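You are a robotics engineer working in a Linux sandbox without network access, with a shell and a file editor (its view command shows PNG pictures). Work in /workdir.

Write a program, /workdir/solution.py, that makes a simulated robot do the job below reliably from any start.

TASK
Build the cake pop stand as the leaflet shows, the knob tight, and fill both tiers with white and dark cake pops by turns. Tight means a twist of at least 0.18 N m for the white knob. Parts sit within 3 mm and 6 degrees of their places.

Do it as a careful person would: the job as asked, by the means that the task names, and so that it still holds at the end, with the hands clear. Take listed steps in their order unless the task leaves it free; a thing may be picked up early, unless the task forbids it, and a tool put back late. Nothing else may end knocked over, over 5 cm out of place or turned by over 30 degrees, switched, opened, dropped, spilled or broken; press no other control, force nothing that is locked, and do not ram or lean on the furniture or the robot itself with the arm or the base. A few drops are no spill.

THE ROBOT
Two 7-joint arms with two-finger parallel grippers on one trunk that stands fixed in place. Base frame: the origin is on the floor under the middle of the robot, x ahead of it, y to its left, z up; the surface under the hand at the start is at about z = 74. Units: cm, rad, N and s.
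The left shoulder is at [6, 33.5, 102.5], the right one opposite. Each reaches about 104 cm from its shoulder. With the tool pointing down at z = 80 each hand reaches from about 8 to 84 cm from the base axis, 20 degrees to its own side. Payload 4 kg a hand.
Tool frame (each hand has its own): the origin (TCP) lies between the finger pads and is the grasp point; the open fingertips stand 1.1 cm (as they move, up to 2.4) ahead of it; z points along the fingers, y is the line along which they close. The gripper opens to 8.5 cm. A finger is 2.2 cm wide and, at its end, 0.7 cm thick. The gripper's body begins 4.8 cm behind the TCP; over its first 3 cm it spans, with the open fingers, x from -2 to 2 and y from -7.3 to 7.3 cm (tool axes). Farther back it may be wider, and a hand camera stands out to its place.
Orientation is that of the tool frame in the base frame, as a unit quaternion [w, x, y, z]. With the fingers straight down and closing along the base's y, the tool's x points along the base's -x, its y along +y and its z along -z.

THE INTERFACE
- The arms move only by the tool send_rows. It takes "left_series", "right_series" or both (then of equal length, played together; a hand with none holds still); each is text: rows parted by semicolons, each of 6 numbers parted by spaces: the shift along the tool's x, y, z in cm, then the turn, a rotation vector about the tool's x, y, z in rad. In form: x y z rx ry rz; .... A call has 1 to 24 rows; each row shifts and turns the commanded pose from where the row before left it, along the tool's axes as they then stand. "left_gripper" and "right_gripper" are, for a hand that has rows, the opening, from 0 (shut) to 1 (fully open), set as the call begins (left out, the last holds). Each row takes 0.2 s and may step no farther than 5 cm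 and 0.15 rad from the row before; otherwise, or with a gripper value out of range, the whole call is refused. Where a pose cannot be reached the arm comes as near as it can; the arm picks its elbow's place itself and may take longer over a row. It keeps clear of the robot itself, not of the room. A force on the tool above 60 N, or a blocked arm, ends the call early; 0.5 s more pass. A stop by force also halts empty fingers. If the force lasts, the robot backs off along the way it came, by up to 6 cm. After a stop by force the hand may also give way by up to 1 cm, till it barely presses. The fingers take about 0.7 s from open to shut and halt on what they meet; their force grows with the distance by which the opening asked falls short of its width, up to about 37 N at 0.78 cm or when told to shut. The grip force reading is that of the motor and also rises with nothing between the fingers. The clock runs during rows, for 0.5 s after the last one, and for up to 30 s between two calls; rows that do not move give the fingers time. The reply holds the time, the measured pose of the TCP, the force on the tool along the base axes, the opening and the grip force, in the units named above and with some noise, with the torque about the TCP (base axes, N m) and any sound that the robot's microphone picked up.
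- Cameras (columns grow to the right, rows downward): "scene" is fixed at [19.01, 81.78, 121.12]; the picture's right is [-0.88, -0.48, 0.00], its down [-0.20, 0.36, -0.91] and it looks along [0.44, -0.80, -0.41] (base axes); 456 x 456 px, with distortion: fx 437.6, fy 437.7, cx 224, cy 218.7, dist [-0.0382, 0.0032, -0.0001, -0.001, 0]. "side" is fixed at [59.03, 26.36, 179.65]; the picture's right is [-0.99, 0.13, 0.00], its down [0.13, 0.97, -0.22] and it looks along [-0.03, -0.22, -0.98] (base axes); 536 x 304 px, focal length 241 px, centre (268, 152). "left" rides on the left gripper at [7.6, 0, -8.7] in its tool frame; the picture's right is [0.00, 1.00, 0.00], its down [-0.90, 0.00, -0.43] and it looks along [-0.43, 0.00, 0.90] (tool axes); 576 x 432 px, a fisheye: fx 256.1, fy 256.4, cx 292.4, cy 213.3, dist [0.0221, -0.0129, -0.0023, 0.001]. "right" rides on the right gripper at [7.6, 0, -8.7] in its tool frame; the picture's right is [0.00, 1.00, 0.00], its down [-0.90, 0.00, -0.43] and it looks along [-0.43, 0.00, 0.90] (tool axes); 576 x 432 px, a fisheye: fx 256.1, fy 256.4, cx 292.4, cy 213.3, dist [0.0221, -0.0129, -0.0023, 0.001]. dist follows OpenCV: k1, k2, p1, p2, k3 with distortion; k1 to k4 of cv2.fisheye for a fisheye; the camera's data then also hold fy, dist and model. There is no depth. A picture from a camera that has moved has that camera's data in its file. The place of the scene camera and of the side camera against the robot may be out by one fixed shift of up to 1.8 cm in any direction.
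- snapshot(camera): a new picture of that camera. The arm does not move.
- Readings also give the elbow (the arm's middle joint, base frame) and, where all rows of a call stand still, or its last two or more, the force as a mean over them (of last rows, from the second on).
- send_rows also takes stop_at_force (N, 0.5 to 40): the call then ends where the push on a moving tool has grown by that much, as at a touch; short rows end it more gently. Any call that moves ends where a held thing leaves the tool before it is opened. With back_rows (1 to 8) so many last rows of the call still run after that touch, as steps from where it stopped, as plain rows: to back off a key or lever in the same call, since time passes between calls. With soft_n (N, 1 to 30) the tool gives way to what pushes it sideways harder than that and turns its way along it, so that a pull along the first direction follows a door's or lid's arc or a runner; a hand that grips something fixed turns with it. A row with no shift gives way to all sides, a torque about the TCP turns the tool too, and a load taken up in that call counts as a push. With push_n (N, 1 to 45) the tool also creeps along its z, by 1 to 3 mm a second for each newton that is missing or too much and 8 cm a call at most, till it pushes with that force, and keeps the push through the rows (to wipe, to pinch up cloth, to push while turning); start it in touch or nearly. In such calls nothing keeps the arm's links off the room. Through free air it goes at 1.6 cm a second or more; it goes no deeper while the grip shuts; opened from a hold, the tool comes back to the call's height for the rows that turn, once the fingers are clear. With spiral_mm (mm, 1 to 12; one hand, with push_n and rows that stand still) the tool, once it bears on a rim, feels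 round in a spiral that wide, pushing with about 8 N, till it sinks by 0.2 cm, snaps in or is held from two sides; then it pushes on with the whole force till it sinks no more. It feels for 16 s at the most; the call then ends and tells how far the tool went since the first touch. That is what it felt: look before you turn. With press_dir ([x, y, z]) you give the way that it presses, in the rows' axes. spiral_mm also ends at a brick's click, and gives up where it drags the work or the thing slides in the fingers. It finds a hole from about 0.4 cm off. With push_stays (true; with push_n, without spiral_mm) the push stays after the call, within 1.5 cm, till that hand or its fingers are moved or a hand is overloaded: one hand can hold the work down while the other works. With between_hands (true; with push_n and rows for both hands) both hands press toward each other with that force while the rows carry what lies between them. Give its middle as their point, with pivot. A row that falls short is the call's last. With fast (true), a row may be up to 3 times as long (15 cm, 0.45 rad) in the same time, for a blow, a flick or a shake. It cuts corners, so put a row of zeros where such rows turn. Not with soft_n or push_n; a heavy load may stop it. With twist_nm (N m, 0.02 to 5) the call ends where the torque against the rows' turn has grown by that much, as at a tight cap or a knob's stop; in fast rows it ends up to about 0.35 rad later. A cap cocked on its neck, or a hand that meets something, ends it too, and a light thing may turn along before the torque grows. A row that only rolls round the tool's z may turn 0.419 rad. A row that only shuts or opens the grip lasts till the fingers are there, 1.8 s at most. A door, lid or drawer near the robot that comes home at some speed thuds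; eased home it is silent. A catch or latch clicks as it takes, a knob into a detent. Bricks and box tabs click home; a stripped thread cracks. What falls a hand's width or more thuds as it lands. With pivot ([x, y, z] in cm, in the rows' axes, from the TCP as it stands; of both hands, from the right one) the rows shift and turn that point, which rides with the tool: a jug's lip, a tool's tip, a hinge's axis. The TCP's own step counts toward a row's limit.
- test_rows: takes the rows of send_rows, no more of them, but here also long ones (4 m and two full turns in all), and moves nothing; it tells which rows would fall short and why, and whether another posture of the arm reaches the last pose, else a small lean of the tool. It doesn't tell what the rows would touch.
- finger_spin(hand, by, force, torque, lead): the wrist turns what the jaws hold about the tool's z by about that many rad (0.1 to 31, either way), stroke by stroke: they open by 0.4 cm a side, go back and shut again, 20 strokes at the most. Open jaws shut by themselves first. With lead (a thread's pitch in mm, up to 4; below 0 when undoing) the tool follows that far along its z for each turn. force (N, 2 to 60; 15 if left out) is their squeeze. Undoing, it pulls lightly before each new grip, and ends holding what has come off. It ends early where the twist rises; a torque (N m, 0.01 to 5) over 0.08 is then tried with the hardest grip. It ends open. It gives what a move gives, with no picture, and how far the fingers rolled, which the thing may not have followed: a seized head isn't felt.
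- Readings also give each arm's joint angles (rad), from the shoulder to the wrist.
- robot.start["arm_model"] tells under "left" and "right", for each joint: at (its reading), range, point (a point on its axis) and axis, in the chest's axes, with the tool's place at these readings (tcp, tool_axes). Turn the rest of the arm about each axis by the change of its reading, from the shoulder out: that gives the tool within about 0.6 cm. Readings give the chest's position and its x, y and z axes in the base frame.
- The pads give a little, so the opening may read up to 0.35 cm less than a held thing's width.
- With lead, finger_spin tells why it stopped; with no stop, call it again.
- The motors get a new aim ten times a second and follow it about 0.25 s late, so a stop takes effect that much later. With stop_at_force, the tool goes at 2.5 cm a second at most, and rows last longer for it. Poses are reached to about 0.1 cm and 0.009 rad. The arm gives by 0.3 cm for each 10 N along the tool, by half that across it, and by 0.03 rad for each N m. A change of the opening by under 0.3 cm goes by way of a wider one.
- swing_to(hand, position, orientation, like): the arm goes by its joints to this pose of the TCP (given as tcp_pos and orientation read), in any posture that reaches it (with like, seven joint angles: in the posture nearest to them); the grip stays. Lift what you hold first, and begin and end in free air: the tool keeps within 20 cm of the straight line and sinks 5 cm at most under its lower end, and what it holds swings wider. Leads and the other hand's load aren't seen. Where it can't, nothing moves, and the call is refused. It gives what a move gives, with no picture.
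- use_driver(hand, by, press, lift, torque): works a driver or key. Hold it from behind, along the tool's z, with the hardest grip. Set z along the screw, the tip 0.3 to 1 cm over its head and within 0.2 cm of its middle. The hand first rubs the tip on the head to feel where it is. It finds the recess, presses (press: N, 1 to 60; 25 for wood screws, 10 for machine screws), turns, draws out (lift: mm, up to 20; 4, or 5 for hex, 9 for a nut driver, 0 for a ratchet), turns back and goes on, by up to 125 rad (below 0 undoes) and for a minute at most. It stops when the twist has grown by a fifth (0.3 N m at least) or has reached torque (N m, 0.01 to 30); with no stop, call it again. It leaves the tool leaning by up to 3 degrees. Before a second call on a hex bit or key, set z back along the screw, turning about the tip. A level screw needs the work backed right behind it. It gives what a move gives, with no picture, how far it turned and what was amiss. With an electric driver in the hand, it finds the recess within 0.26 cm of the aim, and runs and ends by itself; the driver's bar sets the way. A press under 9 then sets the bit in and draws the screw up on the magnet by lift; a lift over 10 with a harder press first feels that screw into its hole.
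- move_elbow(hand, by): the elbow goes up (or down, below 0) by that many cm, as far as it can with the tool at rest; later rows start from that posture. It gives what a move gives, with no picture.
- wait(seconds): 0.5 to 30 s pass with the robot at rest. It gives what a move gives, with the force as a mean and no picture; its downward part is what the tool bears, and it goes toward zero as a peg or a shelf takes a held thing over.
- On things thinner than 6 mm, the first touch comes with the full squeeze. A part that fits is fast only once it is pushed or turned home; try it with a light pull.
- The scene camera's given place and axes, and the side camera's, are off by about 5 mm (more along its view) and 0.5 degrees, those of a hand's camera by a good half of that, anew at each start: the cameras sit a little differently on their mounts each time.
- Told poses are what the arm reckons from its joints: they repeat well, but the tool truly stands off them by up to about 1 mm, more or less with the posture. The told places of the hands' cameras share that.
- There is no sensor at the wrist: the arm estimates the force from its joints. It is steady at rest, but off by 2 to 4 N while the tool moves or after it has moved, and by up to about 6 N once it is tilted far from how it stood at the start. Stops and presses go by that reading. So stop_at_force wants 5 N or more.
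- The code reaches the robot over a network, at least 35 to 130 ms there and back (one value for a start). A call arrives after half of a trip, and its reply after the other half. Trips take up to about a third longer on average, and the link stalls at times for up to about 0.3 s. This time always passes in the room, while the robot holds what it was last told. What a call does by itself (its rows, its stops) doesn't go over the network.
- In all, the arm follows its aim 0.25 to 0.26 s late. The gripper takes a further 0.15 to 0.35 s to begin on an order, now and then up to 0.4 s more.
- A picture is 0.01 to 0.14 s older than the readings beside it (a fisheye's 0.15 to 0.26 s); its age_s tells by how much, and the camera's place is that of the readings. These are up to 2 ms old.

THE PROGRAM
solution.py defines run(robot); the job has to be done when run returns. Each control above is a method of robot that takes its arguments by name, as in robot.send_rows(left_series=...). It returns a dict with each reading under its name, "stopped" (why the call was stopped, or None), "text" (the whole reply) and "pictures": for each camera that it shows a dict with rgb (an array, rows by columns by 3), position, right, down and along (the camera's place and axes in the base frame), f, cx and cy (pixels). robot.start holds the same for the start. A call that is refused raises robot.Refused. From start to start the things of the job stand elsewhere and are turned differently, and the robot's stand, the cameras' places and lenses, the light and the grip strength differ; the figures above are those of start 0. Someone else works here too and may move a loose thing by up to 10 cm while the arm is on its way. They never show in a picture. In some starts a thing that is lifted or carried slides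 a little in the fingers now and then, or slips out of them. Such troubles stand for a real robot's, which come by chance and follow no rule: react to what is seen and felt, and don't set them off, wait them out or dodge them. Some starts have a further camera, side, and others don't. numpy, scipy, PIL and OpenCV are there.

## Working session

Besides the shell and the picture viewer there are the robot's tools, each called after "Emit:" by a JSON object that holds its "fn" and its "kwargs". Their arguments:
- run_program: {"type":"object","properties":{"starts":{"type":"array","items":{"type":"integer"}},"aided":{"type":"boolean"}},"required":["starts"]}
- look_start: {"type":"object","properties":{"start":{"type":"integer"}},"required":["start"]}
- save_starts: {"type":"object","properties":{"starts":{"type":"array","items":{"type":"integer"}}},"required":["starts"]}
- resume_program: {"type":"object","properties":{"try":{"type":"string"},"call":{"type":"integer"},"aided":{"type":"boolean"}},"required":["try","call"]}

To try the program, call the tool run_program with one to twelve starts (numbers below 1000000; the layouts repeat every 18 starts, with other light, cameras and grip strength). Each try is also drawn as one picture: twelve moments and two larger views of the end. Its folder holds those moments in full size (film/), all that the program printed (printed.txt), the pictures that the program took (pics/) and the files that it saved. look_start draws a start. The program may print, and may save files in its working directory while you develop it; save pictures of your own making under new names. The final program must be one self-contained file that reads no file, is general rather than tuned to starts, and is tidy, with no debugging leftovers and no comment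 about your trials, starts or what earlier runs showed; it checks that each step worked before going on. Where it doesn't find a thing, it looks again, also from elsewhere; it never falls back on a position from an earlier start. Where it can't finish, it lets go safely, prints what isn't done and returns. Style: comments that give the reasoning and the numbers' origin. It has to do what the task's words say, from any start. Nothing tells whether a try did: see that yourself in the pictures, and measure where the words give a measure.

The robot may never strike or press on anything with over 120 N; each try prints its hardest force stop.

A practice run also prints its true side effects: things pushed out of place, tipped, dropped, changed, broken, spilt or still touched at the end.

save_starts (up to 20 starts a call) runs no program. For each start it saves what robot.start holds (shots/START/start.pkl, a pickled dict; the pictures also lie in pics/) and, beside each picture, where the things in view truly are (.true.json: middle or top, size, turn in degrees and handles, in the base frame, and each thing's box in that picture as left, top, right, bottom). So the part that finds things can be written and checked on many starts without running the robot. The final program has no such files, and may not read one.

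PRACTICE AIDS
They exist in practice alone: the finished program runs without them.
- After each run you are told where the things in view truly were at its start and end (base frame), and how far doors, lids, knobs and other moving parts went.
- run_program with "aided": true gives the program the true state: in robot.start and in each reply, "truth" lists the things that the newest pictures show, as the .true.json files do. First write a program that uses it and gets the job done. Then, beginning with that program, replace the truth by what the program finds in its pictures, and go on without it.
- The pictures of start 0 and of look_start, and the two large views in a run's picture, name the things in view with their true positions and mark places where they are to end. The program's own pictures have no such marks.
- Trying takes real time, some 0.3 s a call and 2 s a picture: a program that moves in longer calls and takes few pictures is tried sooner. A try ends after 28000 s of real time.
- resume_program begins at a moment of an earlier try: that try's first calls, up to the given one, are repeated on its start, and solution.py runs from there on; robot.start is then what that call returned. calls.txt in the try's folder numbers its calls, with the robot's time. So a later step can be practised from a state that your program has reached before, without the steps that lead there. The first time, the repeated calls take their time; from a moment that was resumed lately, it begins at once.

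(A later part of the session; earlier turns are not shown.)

```bash
cd /workdir && cat src/j_job.py
```

```text
# ------------------------------------------------------------------ the job

# Where each hand looks from, as x, y to its own side, z and forward lean.  With a lean of
# CAMERA_TILT the camera looks straight down.  All are above the finished stand.
LOOKOUTS = [(42, 38, 100, 0), (42, 12, 100, 0), (71, 12, 97, CAMERA_TILT), (71, 38, 97, CAMERA_TILT),
            (49, 38, 97, CAMERA_TILT), (49, 12, 97, CAMERA_TILT)]
TOUCH = 9.0             # N; the force reading is off by up to 4 N while the tool moves
THREAD_PITCH = 1.25     # mm, that of an M8 rod
KNOB_ENTRY = 0.38       # the knob goes this far onto the rod before the threads meet
FIRST_WIND = 2.35       # rad: what the wrist can turn in one go from the middle of its range
FULL_WIND = (ROD_TOP - KNOB_ENTRY - SEATS['knob']) / (THREAD_PITCH / 10) * TAU      # from there to its seat, in rad
TIGHT = 0.3             # N m: the 0.18 asked for, and the 0.1 by which the reading ripples
MOST_TROUBLES = 14
MOST_MISHAPS = 3        # with one thing in hand; then it is put down, to be taken anew


class Job:
    def __init__(self, robot):
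        self.robot, self.world = robot, World()
        self.arms = [Arm(robot, side) for side in ('left', 'right')]
        self.calibrated = False
        self.surveyed = False       # nothing has been touched since the last survey
        self.mishaps = 0            # troubles with the thing that is now in hand
        self.wound = 0.0            # how far the knob has been screwed on

    def other(self, arm):
        return self.arms[arm is self.arms[0]]

    def holder(self):
        return next((arm for arm in self.arms if arm.held), None)

    # -------------------------------------------------------------- getting about

    def go(self, arm, pose):
        arm.aim = pose
        legs = route(arm, pose, self.world.obstacles() + [OtherHand(self.other(arm))])
        # Every third pose makes a row, and a repeated one keeps the arm from cutting the corner.
        arm.follow([leg[i] for leg in legs for i in [*range(3, len(leg), 3), -1, -1]][:-1])
        if legs and arm.pose.misses(legs[-1][-1], 0.5, 0.04):
            raise Trouble(f'the {arm.side} arm fell short')

    def go_home(self, arm):
        if arm.pose.misses(arm.home, 1.0, 0.1):
            try:
                self.go(arm, arm.home)
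            except Trouble:
                # A swing sinks by up to 5 cm, so it begins that far above the finished stand.
                arm.feel(arm.within_reach(Pose(at_height(arm.pose.tcp, arm.home.tcp[2]), arm.pose.axes)), 20, 2.0)
        if arm.pose.misses(arm.home, 1.0, 0.1) or abs(arm.joints - EASY_JOINTS).max() > 1.5:
            arm.swing_home()

    # -------------------------------------------------------------- looking

    def lookout(self, arm, x, y, z, lean):
        # A held thing hangs below the hand.
        overhang = max(arm.held.beads()[:, 2].max() - 2, 0) if arm.held else 0
        self.go(arm, arm.within_reach(Pose([x, y, z + overhang], leaning([0, -lean, 0], np.pi))))
        view = arm.look()
        if arm.held:
            hide_thing(view, arm.load)
        return view

    def calibrate(self, arm, views):
        """The pads at two openings tell where the camera sits on the hand."""
        self.go(arm, Pose([49, 25 * arm.sign, 97], arm.pose.axes))
        arm.grip(3.0)
        arm.mount = fit_mount([views[0], views[-1], arm.look()]).values
        for view in views:
            view.set_mount(arm.mount)

    def look_round(self):
        views, foot = [], self.world.foot
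        for arm in sorted(self.arms, key=lambda arm: not arm.pose.misses(arm.home, 1.0, 0.1)):
            self.go_home(self.other(arm))
            if not arm.held:
                # The fingers open only where they can't brush anything.
                self.go_home(arm)
                arm.grip(OPEN)
            places = [(x, y * arm.sign, z, lean) for x, y, z, lean in LOOKOUTS]
            if 'knob' in self.world.built:
                # The pops on the stand hide each other, except from nearly straight above.
                places += [(foot.middle[0] - CAMERA_PLACE[0] + dx, foot.middle[1] + 4 * arm.sign, 104, 0) for dx in (4, -4)]
            own = [self.lookout(arm, *place) for place in places]
            if not self.calibrated:
                self.calibrate(arm, own)
            views += own
        self.calibrated = True
        return views

    def survey(self):
        """Finds everything anew."""
        views, world = self.look_round(), self.world
        foot, block, tier, leaflet = find_wood(views)
        if not foot:
            raise Trouble('the foot is not in sight')
        planted = [(hole.owner, hole.index) for hole in world.holes() if world.filled(hole)] if world.foot else []
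        # The foot looks the same every 60 degrees, but the colours of its holes don't.
        yaw = world.foot.yaw + wrap(foot.yaw - world.foot.yaw, TAU / 6) if world.foot else foot.yaw
        world.foot, world.block, world.leaflet = Foot(*foot.middle[:2], yaw), block, leaflet or world.leaflet
        world.tray, world.cup, world.things = find_tray(views), find_cup(views) or world.cup, []
        in_hand = [arm.held.kind for arm in self.arms if arm.held]
        loose = [kind for kind in PARTS if kind not in world.built + in_hand]
        for kind in sorted(loose, key=lambda kind: kind != 'tier'):
            part = tier if kind == 'tier' else find_part(kind, views, world)
            if kind == world.next_part():
                # A part that slipped out of the fingers may have gone down the rod by itself.
                part = find_on_rod(kind, views, world) or part
            if part and world.on_rod(part) and kind != 'knob':
                world.built.append(kind)
            elif part:
                world.things.append(part)
        if 'tier' in world.built:
            face = world.foot.centre(TIER_TOP)
            hole = hole_pattern_yaw(near_views(views, face), face, TIER_HOLE_RING, 4)
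            world.tier_turn += wrap(hole - world.foot.yaw - world.tier_turn, TAU / 4)
        world.things += find_pops(views, world)
        hidden = [standing_in(hole, hole.colour) for hole in world.holes()
                  if (hole.owner, hole.index) in planted and not world.pop_in(hole)]
        print('   hidden', [(pop.origin, still_stands(pop, views)) for pop in hidden])
        world.things += [pop for pop in hidden if still_stands(pop, views)]
        print('   survey', world.foot.values.round(2), '%.0f' % np.degrees(world.tier_turn), world.built, ' '.join(t.kind[:3] + ('' if not world.hole_of(t) else ':' + world.hole_of(t).owner[0]) for t in world.things))
        self.surveyed = True

    def look_at_load(self, arm, needs_stick=False):
        """A picture in which the held thing has been measured and then masked."""
        view = arm.look()
        load = sight_held(arm, view)
        if not load:
            kind = arm.held.kind
            if arm.opening < 1:     # a stick is too thin for the opening to tell whether it is there
                arm.held = None
            raise Trouble(f'the {NAMES[kind]} does not show in the fingers')
        pop = sight_stick(load, view, self.world) if load.is_pop and arm.width > 1 else None
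        if needs_stick and not pop:
            self.mishaps = MOST_MISHAPS
            raise Trouble(f'the stick of the {NAMES[load.kind]} does not show where it should')
        arm.load = pop or load
        hide_thing(view, arm.load)
        return view

    def sight_foot(self, view):
        foot = sight_slab(self.world.foot, view, self.world)
        if not foot:
            raise Trouble('the foot is not where it was')
        self.world.foot = foot

    # -------------------------------------------------------------- taking

    def reach(self, move):
        """Puts the open fingers round a thing; returns it as last seen, or None if the move has to be planned anew."""
        arm, world, thing, pose = move.arm, self.world, move.thing, move.pose
        if arm.opening < move.width + move.spare:
            self.go(arm, pose.backed(HOVER))
            arm.grip(move.width + move.spare)
        else:
            arm.grip(move.width + move.spare)
            self.go(arm, pose.backed(HOVER))
        self.surveyed = False
        for distance in (1.5, 0.0):
            seen = resight(thing, arm.look(), world)
            if not seen or angle_between(seen.axis, thing.axis) > 0.2:
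                arm.follow([pose.backed(HOVER)], 1.0)
                if not seen:
                    raise Trouble(f'the {NAMES[thing.kind]} is not where it was')
                world.things[world.things.index(move.thing)] = seen
                return None
            rotation = turn(UP * wrap(bearing(seen.axis) - bearing(thing.axis)) * (not thing.upright))
            pose, thing = Pose(seen.origin + rotation @ (pose.tcp - thing.origin), rotation @ pose.axes), seen
            arm.follow([pose.backed(4.5 if distance else 1.5)], 1.0)
            if arm.feel(pose.backed(distance), TOUCH):
                arm.follow([pose.backed(HOVER)], 1.0)
                raise Trouble(f'the fingers met something on the way to the {NAMES[thing.kind]}')
        return thing

    def take(self, move):
        """Tells whether the thing is in hand."""
        arm, world = move.arm, self.world
        self.go_home(self.other(arm))
        thing = self.reach(move)
        if not thing:
            return False
        arm.grip(0.0)
        print('   opening', arm.opening)
        # The pads give by up to 0.35 cm.
        if not -0.45 < arm.opening - move.width < 0.3:
            closed = arm.opening
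            arm.grip(move.width + move.spare)
            arm.follow([arm.pose.backed(4.0)], 1.0)
            raise Trouble(f'the fingers closed to {closed:.1f} cm on the {NAMES[thing.kind]}')
        rise = rise_of(thing, world)
        world.things.remove(move.thing)
        # The fingers have centred it.
        gripped = thing.at((arm.pose.tcp - thing.origin) @ thing.axis * (move.width < 1))
        sideways = arm.pose.axes[:, 1]
        arm.load, arm.width = thing.moved(np.eye(3), sideways * ((arm.pose.tcp - gripped) @ sideways)), move.width
        self.mishaps = 0
        arm.follow([arm.pose.shifted(rise * UP)], 0.8)
        return True

    # -------------------------------------------------------------- putting

    def stance(self, arm, goal):
        """The best pose in which to leave the held thing at the goal."""
        stances = Stances(self.world, [arm], goal, Holds.of(arm), False)
        if not np.isfinite(stances.costs.min()):
            raise Trouble(f'the {NAMES[goal.kind]} does not fit its place as it is held')
        return stances.pose(0, 0)[0]

    def bring(self, arm, goal):
        """To just above the goal; returns a picture from there in which the held thing has been measured."""
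        for _ in range(3):
            self.go(arm, self.stance(arm, goal).shifted(rise_of(goal, self.world) * UP))
            before, view = arm.load, self.look_at_load(arm)
            if angle_between(before.axis, arm.load.axis) < 0.12 and norm(before.origin - arm.load.origin) < 0.5:
                return view
        raise Trouble(f'the {NAMES[goal.kind]} keeps shifting in the fingers')

    def sink(self, arm, floor, slack):
        """Straight down, to `slack` past the floor at most; returns how far above the floor the held thing ends."""
        drop = arm.load.end[2] - floor + slack
        touched = arm.feel(arm.pose.shifted(-drop * UP), TOUCH, max(drop / 20, 0.2))
        print('   sink %.2f' % (arm.load.end[2] - floor), touched, arm.force)
        return arm.load.end[2] - floor

    def release(self, arm, thing):
        """Lets go, backs off and looks whether the thing has stayed."""
        arm.let_go(arm.width + RELEASE)
        arm.follow([arm.pose.backed(4.0)], 1.0)
        seen = resight(thing, arm.look(), self.world)
        if not seen:
            raise Trouble(f'the {NAMES[thing.kind]} did not stay where it was put')
        return seen

    def lay(self, arm, goal):
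        """The held thing onto the table.  It comes down slowly from high enough for a stick that hangs."""
        self.go(arm, self.stance(arm, goal).shifted(STICK_LENGTH * UP))
        arm.load = sight_held(arm, arm.look()) or arm.load
        place = arm.aimed(as_let_go(goal))
        if not arm.feel(place.shifted(1.5 * UP), TOUCH, 0.5):
            arm.feel(place, TOUCH, 0.25)
        self.world.things.append(self.release(arm, goal))

    def sight_mouth(self, arm, hole, touching):
        """Measures the held stick and a hole; returns the hole's mouth.

        The stick would hide the hole, so its tip goes beside it.  Seen in one picture and so
        close together, the two share the camera's errors.  What remains is the tip's distance
        from the camera, and that is known too once the tip touches the wood.
        """
        world, boxes = self.world, gripper_boxes(arm.opening)
        sight = unit(arm.load.end - arm.camera)
        sides = sorted(0.9 * unit(np.cross([sight, -sight], UP)), key=lambda side: side @ (hole.mouth - world.foot.middle))
        for side in sides:
            beside = arm.tip_at(hole.mouth + side + 0.7 * (UP if touching else sight / sight[2]))
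            if gripper_gaps(glide(beside, beside.shifted(-0.7 * touching * UP)), boxes, world.obstacles()).min() > 0.25:
                break
        else:
            beside, touching = arm.tip_at(hole.mouth + 1.2 * UP), False
        arm.follow([beside], 0.6)
        touching = touching and arm.feel(beside.shifted(-1.4 * UP), 7, 0.12)
        view = self.look_at_load(arm, True)
        if touching:
            sight = arm.load.end - view.position
            print('   touch', (sight * (hole.mouth[2] - arm.load.end[2]) / sight[2]).round(2))
            arm.load = arm.load.moved(np.eye(3), sight * (hole.mouth[2] - arm.load.end[2]) / sight[2])
            arm.follow([arm.pose.shifted(0.7 * UP)], 0.5)
        mouth = sight_hole(hole, view)
        return hole.mouth if mouth is None else mouth

    def plant(self, arm, hole):
        """The held pop into a hole."""
        world, kind = self.world, arm.held.kind
        view = self.bring(arm, standing_in(hole, kind))
        if hole.colour:
            self.sight_foot(view)
        else:
            world.block = sight_slab(world.block, view, world) or world.block
        hole = next(other for other in world.holes() if (other.owner, other.index) == (hole.owner, hole.index))
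        for attempt in range(4):
            mouth = self.sight_mouth(arm, hole, attempt > 0)
            arm.follow([arm.tip_at(mouth + 0.5 * UP)], 0.5)
            short = self.sink(arm, mouth[2] - hole.depth, 0.9)
            if 0.55 < short < hole.depth - 0.6:
                # It is in the hole, and what stopped it was friction.
                short = self.sink(arm, mouth[2] - hole.depth, 0.9)
            if abs(short) < 0.6:
                world.things.append(self.release(arm, standing_in(hole, kind)))
                return
            arm.follow([arm.pose.shifted((hole.depth - short + 0.8) * UP)], 0.6)
        raise Trouble(f'the stick does not go into the hole in the {hole.owner}')

    def onto_rod(self, arm, entry):
        """The held part over the rod's tip, by `entry` cm if nothing stops it."""
        kind = arm.held.kind

        def at_depth(depth):
            return arm.aimed(self.world.seat(kind).moved(np.eye(3), (ROD_TOP - depth - SEATS[kind]) * UP))

        self.sight_foot(self.bring(arm, self.world.seat(kind)))
        arm.follow([at_depth(-0.8)], 0.5)
        self.sight_foot(self.look_at_load(arm))
        arm.follow([at_depth(-0.4)], 0.5)
        touched = arm.feel(at_depth(entry + 0.1), TOUCH, 0.2)
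        print('   entry %.2f' % (ROD_TOP - arm.load.end[2]), touched, arm.force)
        return not touched

    def feel_round(self, arm):
        """A held part that bears on the rod's tip, or jams on it, is worked loose in a spiral."""
        r = arm.send(still(4), push_n=8, spiral_mm=4, press_dir=arm.held.axis.tolist())
        print('   spiral %.2f' % (ROD_TOP - arm.load.end[2]), r, arm.force)

    def lift_off_rod(self, arm):
        arm.feel(arm.pose.shifted((ROD_TOP + 1.4 - arm.load.end[2]) * UP), 20, 0.5)

    def stack(self, arm):
        """The held part down the rod to its seat."""
        kind = arm.held.kind
        if not self.onto_rod(arm, 1.0) or self.sink(arm, SEATS[kind], 0.05) > 0.4:
            self.feel_round(arm)
            if self.sink(arm, SEATS[kind], 0.05) > 0.4:
                self.lift_off_rod(arm)
                raise Trouble(f'the {NAMES[kind]} does not go down the rod')
        self.release(arm, self.world.seat(kind))
        self.world.built.append(kind)

    # -------------------------------------------------------------- the knob

    def hold_foot(self, arm):
        pose = pressing_pose(self.world, arm)
        arm.grip(0.0)
        self.go(arm, pose.backed(HOVER))
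        arm.follow([pose.backed(1.0).shifted(0.3 * UP), pose.shifted(0.7 * UP)], 1.0)
        if not arm.feel(pose.shifted(-0.7 * UP), 6, 0.2):
            arm.follow([pose.backed(HOVER)], 1.0)
            raise Trouble('the foot is not where it was')
        arm.send(still(6), push_n=25, push_stays=True, press_dir=(-UP @ arm.pose.axes).tolist())
        print('   press', (arm.pose.tcp - pose.tcp).round(2), arm.force)

    def start_thread(self, arm):
        """The held knob onto the rod, and far enough round that a light pull no longer lifts it."""
        def wind(angle, **options):
            arm.send([[0, 0, 0, *angle / 17 * arm.held.axis]] * 17, pivot=arm.held.origin.tolist(), **options)

        self.onto_rod(arm, KNOB_ENTRY)
        for _ in range(2):
            wind(FIRST_WIND, push_n=6, press_dir=arm.held.axis.tolist())
            pressed = arm.pose
            arm.feel(pressed.shifted(0.7 * UP), TOUCH, 0.15)
            print('   pulled %.2f rose %.2f' % (ROD_TOP - arm.load.end[2], arm.pose.tcp[2] - pressed.tcp[2]), arm.force)
            if arm.pose.tcp[2] < pressed.tcp[2] + 0.25:
                self.wound = FIRST_WIND
                knob = Thing('knob', self.world.foot.centre(ROD_TOP - KNOB_ENTRY + PARTS['knob'][1]))
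                self.world.things.append(self.release(arm, knob))
                return
            wind(-FIRST_WIND)
            self.feel_round(arm)
        self.lift_off_rod(arm)
        raise Trouble('the knob does not catch the thread')

    def measure_twist(self, arm, opening):
        """Turns the knob on in small steps with the hardest grip, and returns the twist that this takes.

        The reading ripples with the wrist's angle, so the steps are first made with open fingers.
        """
        def readings():
            for _ in range(8):
                arm.roll(0.08)
                yield -arm.moment @ arm.pose.ahead

        arm.grip(opening)
        arm.roll(-0.5 - arm.joints[6])
        idle, twists = list(readings()), []
        arm.roll(-0.08 * len(idle))
        arm.grip(0.0)
        if arm.opening < 2 * PARTS['knob'][0] - 0.8:
            raise Trouble('the knob is no longer between the fingers')
        for reading, base in zip(readings(), idle):
            twists.append(reading - base)
            if len(twists) > 1 and np.mean(twists[-2:]) > TIGHT:
                print('   twists', np.array(twists))
                return np.mean(twists[-2:])
        print('   twists', np.array(twists))
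        return np.mean(twists[1:])

    def spin_down(self, arm, opening):
        """Spins the knob till it resists; returns the twist then."""
        for _ in range(7):
            reply = self.robot.finger_spin(hand=arm.side, by=12, force=20, torque=TIGHT, lead=THREAD_PITCH)
            stopped = arm.take(reply)
            self.wound += abs(reply.get('fingers rolled', 0))
            print('   spin', stopped, '%.1f' % self.wound, arm.joints[6])
            if stopped or self.wound > FULL_WIND + 6:
                twist = self.measure_twist(arm, opening)
                # A knob that runs free takes about 0.05 N m.
                if twist > 0.12:
                    return twist
        raise Trouble('the knob does not get tight')

    def tighten(self, arm):
        """Screws the knob on the rod down to its seat."""
        world = self.world
        knob = next(filter(world.on_rod, world.things))
        stances = Stances(world, [arm], knob, HOLDS['knob'], True)
        move = Move(stances, stances)
        if not np.isfinite(move.cost) or not self.reach(move):
            raise Trouble(f'the {arm.side} hand cannot get at the knob')
        opening = move.width + move.spare
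        try:
            if self.spin_down(arm, opening) < TIGHT and self.wound > FULL_WIND - 10:
                # A weak grip slips at little over 0.2 N m, but each further stroke takes the knob on a bit.
                for _ in range(5):
                    arm.grip(opening)
                    arm.roll(-1.0 - arm.joints[6])
                    arm.grip(0.0)
                    arm.roll(2.0, twist_nm=1.5 * TIGHT)
                print(f'The knob takes a twist of {self.measure_twist(arm, opening):.2f} N m.')
        finally:
            arm.grip(opening)
            arm.follow([arm.pose.backed(5.0)], 1.0)
            arm.roll(-arm.joints[6])
        if self.wound < FULL_WIND - 10:
            raise Trouble('the knob binds before it is down')
        world.things.remove(knob)
        world.built.append('knob')

    def screw_on(self, arm):
        """The stand would turn along with the knob, so the other hand holds it down."""
        helper = self.other(arm)
        self.surveyed = False
        self.go_home(arm)
        self.hold_foot(helper)
        try:
            if arm.held:
                self.start_thread(arm)
            self.tighten(arm)
        finally:
            # Its aim lies 0.8 cm deeper than it stands, for the push.
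            lifted = helper.pose.shifted(2.2 * UP)
            helper.follow([lifted, lifted, lifted.backed(HOVER)], 0.8)

    # -------------------------------------------------------------- what comes next

    def put(self, arm, goal):
        self.go_home(self.other(arm))
        self.surveyed = False
        hole = self.world.hole_of(goal)
        if hole:
            self.plant(arm, hole)
        elif not self.world.on_rod(goal):
            self.lay(arm, goal)
        elif goal.kind == 'knob':
            self.screw_on(arm)
        else:
            self.stack(arm)

    def wanted(self):
        """The places that the leaflet's next step fills."""
        world = self.world
        if world.next_part():
            return [world.seat(world.next_part())]
        holes = [hole for hole in world.holes() if hole.colour and not world.filled(hole)]
        # The far holes go first, so that no hand has to reach over a pop that it has set.
        return [standing_in(hole, hole.colour) for hole in sorted(holes, key=lambda hole: -hole.mouth[0])
                if hole.owner == holes[0].owner and not world.pop_in(hole)]

    def goal_for(self, arm, rest):
        """Where the thing that is still in hand after a trouble can go: its place, or else the table."""
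        def easiest(goals):
            costs = [Stances(self.world, [arm], goal, Holds.of(arm), False).costs.min() for goal in goals]
            return goals[np.argmin(costs)] if np.isfinite(min(costs, default=np.inf)) else None

        kind, places = arm.held.kind, [place for place in rests(self.world, arm.load) if not self.world.hole_of(place)]
        goal = easiest([goal for goal in self.wanted() if goal.kind == kind and arm.width > 1 and not rest]) or easiest(places)
        # A stick that is held too steeply to lie gives way once its tip is on the table.
        for pitch in np.radians([30, 42, 54]):
            if not goal and arm.held.is_pop and arm.width > 1:
                arm.held, self.mishaps = Thing(kind, arm.held.origin, [np.sin(pitch), 0, np.cos(pitch)]), MOST_MISHAPS
                goal = easiest(places)
        if not goal:
            raise Trouble(f'there is no place for the {NAMES[kind]}')
        return goal

    def set_aside(self, thing):
        return relay(self.world, self.arms, Stances(self.world, self.arms, thing, HOLDS[thing.kind], True), None)[0]

    def next_move(self):
        world, goals = self.world, self.wanted()
        spare = [thing for thing in world.things if not (world.hole_of(thing) and world.filled(world.hole_of(thing)))]
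        # What lies on the stand, or stands in a wrong hole, would be in the way.
        stand = [world.foot] + [world.seat(kind) for kind in world.built]
        for thing in spare:
            points = thing.beads()[:, :3]
            if points[:, 2].max() > FOOT_TOP and min(solid.gap(points).min() for solid in stand) < 0.8:
                move = self.set_aside(thing)
                if move:
                    return move
        for goal in goals:
            things = [thing for thing in spare if thing.kind == goal.kind]
            move = things and plan(world, self.arms, things, goal)
            if move:
                return move
        # What is needed can't be got at, so a neighbour of it has to make room.
        needed = [thing for thing in spare if thing.kind in [goal.kind for goal in goals]]
        neighbours = [other for other in spare for thing in needed
                      if other is not thing and other.gap(thing.beads()[:, :3]).min() < 5]
        return next(filter(None, map(self.set_aside, neighbours)), None)

    def step(self):
        """One move; tells whether there was any to make."""
        world, arm = self.world, self.holder()
        if arm:
            self.put(arm, self.goal_for(arm, self.mishaps >= MOST_MISHAPS))
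        elif any(map(world.on_rod, world.things)):
            costs = Stances(world, self.arms, next(filter(world.on_rod, world.things)), HOLDS['knob'], True).costs
            self.screw_on(self.arms[costs.min(1).argmin()])
        else:
            move = self.next_move()
            if not move:
                return False
            u = move.dbg[0]
            print(move.thing.kind, move.thing.origin.round(1), '->', move.goal.origin.round(1), move.arm.side, 'pitch %.0f yaw %.0f style %d cost %.1f' % (np.degrees(np.arctan2(u[0], u[2])), np.degrees(np.arcsin(u[1])), move.dbg[1], move.cost))
            if self.take(move):
                self.put(move.arm, move.goal)
        return True

    def work(self):
        """Move by move.  After a trouble, and before it believes that nothing is left to do, it looks round."""
        for arm in self.arms:
            arm.swing_home()
        troubles, doubt = 0, True
        for _ in range(70):
            try:
                if doubt:
                    self.survey()
                doubt = not self.step()
                if doubt and self.surveyed:
                    break
            except (Trouble, self.robot.Refused) as trouble:
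                print(f'Trouble: {trouble}.')
                troubles, doubt, self.mishaps = troubles + 1, True, self.mishaps + 1
                for arm in self.arms:
                    if arm.aim and arm.aim is not arm.home:
                        arm.shunned.append(arm.aim)
                if troubles > MOST_TROUBLES:
                    break

    def finish(self):
        """Puts down what is still in hand, takes the hands away and tells what isn't done."""
        arm, world = self.holder(), self.world
        try:
            if arm:
                self.put(arm, self.goal_for(arm, True))
        except (Trouble, self.robot.Refused) as trouble:
            print(f'Trouble: {trouble}.')
        for arm in self.arms:
            self.go_home(arm)
        undone = [f'the {NAMES[kind]}' for kind in PARTS if kind not in world.built]
        if world.foot:
            undone += [f'a {NAMES[hole.colour]} in the {hole.owner}' for hole in world.holes()
                       if hole.colour and not world.filled(hole)]
        print('Not done: ' + ', '.join(undone) + '.' if undone else 'The stand is built and filled.')


def run(robot):
    job = Job(robot)
    job.work()
    job.finish()
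```

```bash
cd /workdir && cat src/a_base.py src/b_gripper.py src/e_world.py src/h_arm.py
```

```text
import itertools

import cv2
import numpy as np
from scipy import ndimage
from scipy.spatial.transform import Rotation

UP = np.array([0.0, 0.0, 1.0])
DOWN = np.diag([-1.0, 1.0, -1.0])       # tool axes with the fingers straight down
TAU = 2 * np.pi


class Trouble(Exception):
    """A step didn't go as planned; the text tells what was seen or felt."""


def unit(v):
    v = np.asarray(v, float)
    return v / (np.linalg.norm(v, axis=-1, keepdims=True) + 1e-12)


def norm(v):
    return np.linalg.norm(v, axis=-1)


def dot(a, b):
    return np.sum(a * b, -1)


def turn(vector):
    shape = np.shape(vector)
    return Rotation.from_rotvec(np.array(vector, float).reshape(-1, 3)).as_matrix().reshape(shape + (3,))


def turn_vector(matrix):
    return Rotation.from_matrix(matrix).as_rotvec()


def wrap(angle, period=TAU):
    return (angle + period / 2) % period - period / 2


def heading(angle):
    angle = np.asarray(angle, float)
    return np.stack([np.cos(angle), np.sin(angle), np.zeros_like(angle)], -1)


def bearing(v):
    v = np.asarray(v, float)
    return np.arctan2(v[..., 1], v[..., 0])


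def angle_between(a, b):
    return np.arccos(np.clip(dot(unit(a), unit(b)), -1, 1))


def shortest_turn(a, b):
    """The smallest rotation that takes direction a to direction b."""
    return turn(unit(np.cross(a, b)) * angle_between(a, b)[..., None])


def across(axis):
    """Two unit vectors square to the axis and to each other."""
    first = unit(np.cross(axis, [0.0, 1.0, 0.0] if abs(axis[1]) < 0.9 else [1.0, 0.0, 0.0]))
    return first, np.cross(axis, first)


def at_height(p, z):
    return np.array([p[0], p[1], z], float)


def ramp(value, zero, one):
    return np.clip((value - zero) / (one - zero), 0, 1)


# ------------------------------------------------------------------ the gripper

OPEN = 8.5
PAD_HALF_WIDTH = 1.1
PAD_THICKNESS = 0.75
CAMERA_PLACE = np.array([7.6, 0.0, -8.7])
CAMERA_TILT = 0.4443            # the camera looks along (-0.43, 0, 0.90) of the tool
CAMERA_AXES = turn([0, -CAMERA_TILT, 0]) @ turn([0, 0, np.pi / 2])


def fingertip(opening):
    """How far the fingertips stand ahead of the TCP: they swing forward as they shut."""
    return float(np.interp(opening, [1.5, 3.0, 4.5, 6.5, OPEN], [2.4, 2.35, 2.14, 1.7, 1.06]))


def finger_boxes(opening):
    """Corners (low, high) in tool axes of boxes round the pads, their backs and the links."""
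    half, tip = opening / 2, fingertip(opening)
    one = np.array([
        [[-PAD_HALF_WIDTH, half, tip - 3.75], [PAD_HALF_WIDTH, half + PAD_THICKNESS, tip]],
        [[-0.9, half + PAD_THICKNESS, tip - 3.75], [0.9, half + 1.25, tip - 0.6]],
        [[-1.5, half, tip - 5.2], [1.5, half + 1.8, tip - 3.7]],
        [[-1.5, half, tip - 5.2], [1.5, half + 3.3, tip - 4.1]],
        [[-1.9, min(half, 2.5), -9.5], [1.9, max(6.8, half + 3.2), tip - 5.0]]])
    other = np.sort(one * [1, -1, 1], axis=1)
    palm = [[[-2.0, -4.0, -10.0], [2.0, 4.0, -4.8]]]
    return np.concatenate([one, other, palm])


# What lies behind the palm: the base, its cable box, the camera, the camera's holder
# and the wrist, whose centre is 31 cm behind the TCP.
BODY_BOXES = np.array([
    [[-3.9, -3.9, -14.0], [3.9, 3.9, -7.0]],
    [[-5.3, -2.0, -12.4], [-3.0, 2.0, -8.2]],
    [[4.0, -1.5, -12.5], [10.2, 1.5, -8.2]],
    [[3.7, -4.7, -16.5], [8.0, 4.7, -14.0]],
    [[-4.5, -4.5, -36.0], [4.5, 4.5, -14.0]]])


def gripper_boxes(opening):
    """The fingers, and the body with 0.5 cm to spare for its cables and screws."""
    return np.concatenate([finger_boxes(opening), BODY_BOXES + [[-0.5], [0.5]]])


def box_corners(box):
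    return np.array(list(itertools.product(*box.T)))


def box_edges(box, spacing):
    """Points along the twelve edges of a box."""
    corners = box_corners(box)
    return np.concatenate([
        np.linspace(a, b, int(norm(b - a) / spacing) + 2)
        for a, b in itertools.combinations(corners, 2) if np.count_nonzero(a != b) == 1])


# ------------------------------------------------------------------ what is known of the room

class Hole:
    """A hole for a stick; colour is what the leaflet wants in it, or None in the drying block."""

    def __init__(self, owner, index, mouth, depth, colour):
        self.owner, self.index, self.mouth, self.depth, self.colour = owner, index, mouth, depth, colour
        self.ball = mouth + (STICK_LENGTH - depth) * UP

    def holds(self, pop):
        # A stick has some play in its hole, and may not have gone all the way in.
        return pop.is_pop and norm(pop.origin - self.ball - 0.3 * UP) < 1.3


class World:
    def __init__(self):
        self.foot = self.block = self.tray = self.leaflet = self.cup = None
        self.things = []        # the pops, and the parts that are not on the rod
        self.built = []         # the kinds of the parts on the rod
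        self.tier_turn = np.pi / 4      # from the foot's x axis to a hole of the tier, as the leaflet shows

    def seat(self, kind):
        """A part as it sits in the finished stand."""
        return Thing(kind, self.foot.centre(SEATS[kind] + PARTS[kind][1]), -UP, heading(self.foot.yaw + self.tier_turn))

    def next_part(self):
        return next((kind for kind in PARTS if kind not in self.built), None)

    def on_rod(self, thing):
        return not thing.is_pop and thing.upright and norm((thing.origin - self.foot.middle)[:2]) < 1

    def holes(self):
        """In the leaflet's view from above, the foot's left hole and the tier's far left one are dark."""
        owners = [('block', self.block.holes(), BLOCK_HOLE_DEPTH)] if self.block else []
        if 'tier' in self.built:
            owners.append(('tier', self.seat('tier').holes(), HOLE_DEPTH))
        owners.append(('foot', self.foot.holes(), HOLE_DEPTH))
        return [Hole(owner, i, mouth, depth, None if owner == 'block' else COLOURS[(i + 1) % 2])
                for owner, mouths, depth in owners for i, mouth in enumerate(mouths)]

    def pop_in(self, hole):
        return next(filter(hole.holds, self.things), None)

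    def filled(self, hole):
        """Whether a hole has the pop in it that the leaflet wants there."""
        return any(hole.holds(thing) and thing.kind == hole.colour for thing in self.things)

    def hole_of(self, thing):
        return next((hole for hole in self.holes() if hole.holds(thing)), None)

    def fixtures(self):
        found = [Bench()] + [slab for slab in (self.foot, self.block, self.tray, self.leaflet, self.cup) if slab]
        return found + [self.seat(kind) for kind in self.built]

    def obstacles(self, *without):
        rod = [Rod(*self.foot.values)] if self.foot else []
        return self.fixtures() + rod + [thing for thing in self.things if thing not in without]

    def room(self, points):
        """The free space round points, leaving the loose things out."""
        return np.minimum.reduce([fixture.gap(points) for fixture in self.fixtures()])

    def floor(self, point):
        """The height of the flat surface under a point."""
        heights = np.array([TIER_TOP, BLOCK_TOP, FOOT_TOP, TRAY_FLOOR, TABLE])
        heights = heights[heights < max(point[2], TABLE + 0.1)]
        return heights[np.argmax(self.room(at_height(point, 0) + (heights[:, None] - 0.05) * UP) < 0)]

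    def hides(self, view, points):
        """Which points the foot, the block or the tier hide: the line of sight comes out through their top."""
        tops = [(self.foot, FOOT_TOP), (self.block, BLOCK_TOP), ('tier' in self.built and self.seat('tier'), TIER_TOP)]
        sight, hidden = view.position - points, False
        for solid, top in tops:
            if solid:
                rise = top - 0.1 - points[..., 2:]
                hidden = hidden | ((rise[..., 0] > 0) & (solid.gap(points + sight * rise / sight[..., 2:]) < 0.3))
        return hidden


def box_gaps(points, boxes):
    """The distance from each point to the nearest of the boxes."""
    return beyond(*(np.maximum(boxes[:, 0, i] - points[..., i, None], points[..., i, None] - boxes[:, 1, i])
                    for i in range(3))).min(-1)


def gripper_gaps(poses, boxes, obstacles, held=None):
    """How near the gripper, with what it holds, comes to each obstacle: one column for each."""
    corners = np.vstack([beads(box_corners(box)) for box in boxes])
    spheres = np.vstack([corners, held.beads()]) if held else corners
    centres = poses.to_room(spheres[:, :3])
    low, high = boxes[:, 0].min(0) - 4, boxes[:, 1].max(0) + 4
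    columns = []
    for obstacle in obstacles:
        edges = obstacle.beads()
        # A pop is all beads, so the gripper's corners tell nothing new about it.
        first = len(corners) * getattr(obstacle, 'is_pop', False)
        faces = (obstacle.gap(centres[:, first:]) - spheres[first:, 3]).min(1, initial=9.0)
        local = poses.to_tool(edges[:, :3])
        near = np.all((local > low) & (local < high), -1)
        gaps = np.full(near.shape, 9.0)
        gaps[near] = box_gaps(local[near], boxes)
        columns.append(np.minimum(faces, (gaps - edges[:, 3]).min(1, initial=9.0)))
    return np.column_stack(columns)


# ------------------------------------------------------------------ the arms

# From robot.start['arm_model']: three joints meet in the shoulder and three in the wrist.
SHOULDER = np.array([6.0, 33.5, 102.5])
UPPER_ARM, FOREARM, HAND = 42.07, 31.44, 31.0
STRETCH = 71.3          # shoulder to wrist; the elbow is then still bent by half a radian
EASY_JOINTS = [0.0, 0.2, 0.0, 1.7, 0.0, 1.25, 0.0]      # elbow up, fingers down, no joint near a limit


class Pose:
    """One or many poses of a tool: the TCP, and the tool's axes as columns."""

    def __init__(self, tcp, axes):
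        self.axes = np.asarray(axes, float)
        self.tcp = np.broadcast_to(tcp, self.axes.shape[:-1]).astype(float)
        self.ahead = self.axes[..., 2]

    def __getitem__(self, index):
        return Pose(self.tcp[index], self.axes[index])

    def __len__(self):
        return len(self.tcp)

    def shifted(self, shift):
        return Pose(self.tcp + shift, self.axes)

    def backed(self, distance):
        return self.shifted(-distance * self.ahead)

    def to_room(self, points):
        return self.tcp[..., None, :] + points @ np.swapaxes(self.axes, -1, -2)

    def to_tool(self, points):
        return (points - self.tcp[..., None, :]) @ self.axes

    def misses(self, other, distance, angle):
        return norm(self.tcp - other.tcp) > distance or norm(turn_vector(self.axes.T @ other.axes)) > angle


def leaning(lean, spin):
    """Tool axes: fingers down and spun about the vertical, then tipped by the rotation vector lean."""
    return turn(lean) @ turn(np.multiply.outer(spin, UP)) @ DOWN


def glide(a, b, extra_turns=0):
    """Poses from a to b, 1.2 cm or 0.045 rad apart: close enough not to skip over a stick."""
    leans = [shortest_turn(-UP, pose.ahead) for pose in (a, b)]
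    spin, end_spin = (bearing(-lean.T @ pose.axes[:, 0]) for lean, pose in zip(leans, (a, b)))
    lean, end_lean = turn_vector(leans)
    whirl = wrap(end_spin - spin) + extra_turns * TAU
    count = int(max(norm(b.tcp - a.tcp) / 1.2, (norm(end_lean - lean) + abs(whirl)) / 0.045)) + 2
    return Pose(np.linspace(a.tcp, b.tcp, count),
                leaning(np.linspace(lean, end_lean, count), np.linspace(spin, spin + whirl, count)))


class Arm:
    def __init__(self, robot, side):
        self.robot, self.side = robot, side
        self.sign = 1 if side == 'left' else -1
        self.shoulder = SHOULDER * [1, self.sign, 1]
        # At home the hand is beside the work and its camera on the far side, which puts
        # the last joint in the middle of its range.
        self.home = Pose([40.0, 51.0 * self.sign, 105.0], leaning(np.zeros(3), np.pi))
        self.mount = np.zeros(6)
        self.held, self.width = None, 0.0       # the thing in the fingers, in the tool's axes, and how wide it is
        self.aim, self.shunned = None, []       # the last pose it went for, and those where something failed
        self.take(robot.start)

    def take(self, reply):
        def read(name):
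            return reply[f'{self.side}_{name}']

        self.pose = Pose(read('tcp_pos'), Rotation.from_quat(np.roll(read('orientation'), -1)).as_matrix())
        self.opening, self.joints = read('grip_width'), np.array(read('joint angles'))
        self.force, self.moment = np.array(read('wrist_force')), np.array(read('moment'))
        stopped = reply.get('stopped')
        if self.held and (self.opening < self.width - 0.8 or 'left the tool' in (stopped or '')):
            kind, self.held = self.held.kind, None
            raise Trouble(f'the {NAMES[kind]} has left the {self.side} hand')
        return stopped

    @property
    def camera(self):
        return self.pose.tcp + self.pose.axes @ CAMERA_PLACE

    @property
    def load(self):
        """The held thing, in the room's axes."""
        return self.held.moved(self.pose.axes, self.pose.tcp)

    @load.setter
    def load(self, thing):
        self.held = thing.moved(self.pose.axes.T, -self.pose.tcp @ self.pose.axes)

    def posture(self, poses):
        """The wrist's place and its three joint angles, with the elbow up as the arm likes it."""
        wrist = poses.tcp - HAND * poses.ahead
        way, stretch = unit(wrist - self.shoulder), norm(wrist - self.shoulder)[..., None]
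        along = (UPPER_ARM ** 2 - FOREARM ** 2 + stretch ** 2) / (2 * stretch)
        rise = np.sqrt(np.maximum(UPPER_ARM ** 2 - along ** 2, 1))
        fore = unit((stretch - along) * way - rise * unit(UP - way * way[..., 2:]))
        elbow_axis, bend_axis = unit(np.cross(UP, way)), unit(np.cross(fore, poses.ahead))

        def angle(a, b, about):
            return self.sign * np.arctan2(dot(np.cross(a, b), about), dot(a, b))

        return (wrist, angle(elbow_axis, bend_axis, fore), angle_between(fore, poses.ahead),
                angle(bend_axis, -poses.axes[..., 1], poses.ahead))

    def strain(self, poses):
        """0 where the arm is at ease, about 1 near a limit, and infinite beyond."""
        wrist, roll, bend, twist = self.posture(poses)
        stretch = norm(wrist - self.shoulder)
        # Each with the value up to which it is easy, and its limit.  The limits stay 0.15
        # to 0.3 rad inside the joints' ranges, away from the straight wrist, where the arm
        # loses a freedom, from the trunk and from the other hand's home.
        limits = [(stretch, 66, STRETCH), (stretch, 42, 34), (wrist[..., 0], 32, 24),
                  (self.sign * wrist[..., 1], -12, -32), (self.sign * poses.tcp[..., 1], -22, -36),
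                  (abs(roll), 1.0, 1.8), (bend, 0.7, 0.35), (bend, 1.6, 1.9), (abs(twist), 1.8, 2.8)]
        shares = np.array([np.maximum((value - easy) / (limit - easy), 0) for value, easy, limit in limits])
        # Poses within some 3 cm and 25 degrees of a failed one count as hard.
        likeness = [np.exp(np.einsum('...ij,ij', poses.axes, pose.axes) / 0.2 - 15 - (norm(poses.tcp - pose.tcp) / 3) ** 2)
                    for pose in self.shunned]
        return np.where(shares > 1, np.inf, shares ** 2).sum(0) + 2 * sum(likeness)

    def within_reach(self, poses):
        """The poses, drawn level toward the shoulder where they are too far from it."""
        way = poses.tcp - HAND * poses.ahead - self.shoulder
        level = way * [1, 1, 0]
        excess = norm(level) - np.sqrt((STRETCH + 0.3) ** 2 - way[..., 2] ** 2)
        return poses.shifted(-unit(level) * np.maximum(excess, 0)[..., None])

    def rows(self, poses, pace):
        """Rows through these poses, of at most `pace` cm and 0.14 rad."""
        rows, last = [], self.pose
        for pose in poses:
            spin = turn_vector(last.axes.T @ pose.axes)
            count = int(max(norm(pose.tcp - last.tcp) / pace, norm(spin) / 0.14)) + 1
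            for i in range(count):
                axes = last.axes @ turn(spin * i / count)
                rows.append([*(pose.tcp - last.tcp) @ axes / count, *spin / count])
            last = pose
        return rows

    def series(self, rows):
        return {f'{self.side}_series': ';'.join(' '.join(f'{value:.5f}' for value in row) for row in rows)}

    def send(self, rows, **options):
        """Returns why the arm stopped early, or None."""
        for first in range(0, len(rows), 24):
            stopped = self.take(self.robot.send_rows(**self.series(rows[first:first + 24]), **options))
            if stopped:
                return stopped

    def follow(self, poses, pace=4.0):
        """Through free air.  Two still rows let the arm settle before a picture."""
        stopped = self.send(self.rows(poses, pace) + still(2))
        if stopped:
            raise Trouble(f'the {self.side} arm was stopped: {stopped}')

    def feel(self, pose, force, pace=0.4):
        """Slowly to a pose; tells whether a touch stopped it."""
        return bool(self.send(self.rows([pose], pace), stop_at_force=force))

    def grip(self, opening):
        self.send(still(2), **{f'{self.side}_gripper': opening / OPEN})

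    def roll(self, angle, **options):
        """About the tool's z, in the longest rows that are allowed for that."""
        count = int(abs(angle) / 0.4) + 1
        return self.send([[0, 0, 0, 0, 0, angle / count]] * count + still(1), **options)

    def let_go(self, opening):
        self.held = None
        self.grip(opening)

    def aimed(self, goal):
        """The pose, turned least from the present one, that brings the held thing to the goal."""
        load = self.load
        rotation = shortest_turn(load.axis, goal.axis)
        if load.kind == 'tier':
            rotation = turn(UP * wrap(bearing(goal.spoke) - bearing(rotation @ load.spoke), TAU / 4)) @ rotation
        return Pose(goal.origin - rotation @ (load.origin - self.pose.tcp), rotation @ self.pose.axes)

    def tip_at(self, point):
        """The pose that holds a pop plumb with its tip at a point."""
        return self.aimed(Thing(self.held.kind, point + STICK_LENGTH * UP))

    def swing_home(self):
        """By the joints, which also undoes a wound-up wrist or a flipped shoulder."""
        orientation = np.roll(Rotation.from_matrix(self.home.axes).as_quat(), 1)
        self.take(self.robot.swing_to(hand=self.side, position=self.home.tcp.tolist(), orientation=orientation.tolist(),
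                                      like=EASY_JOINTS))

    def look(self):
        picture = self.robot.snapshot(camera=self.side)['pictures'][self.side]
        return View(picture, self.side, self.pose.tcp, self.opening, self.mount)


def still(count):
    return [[0.0] * 6] * count
```

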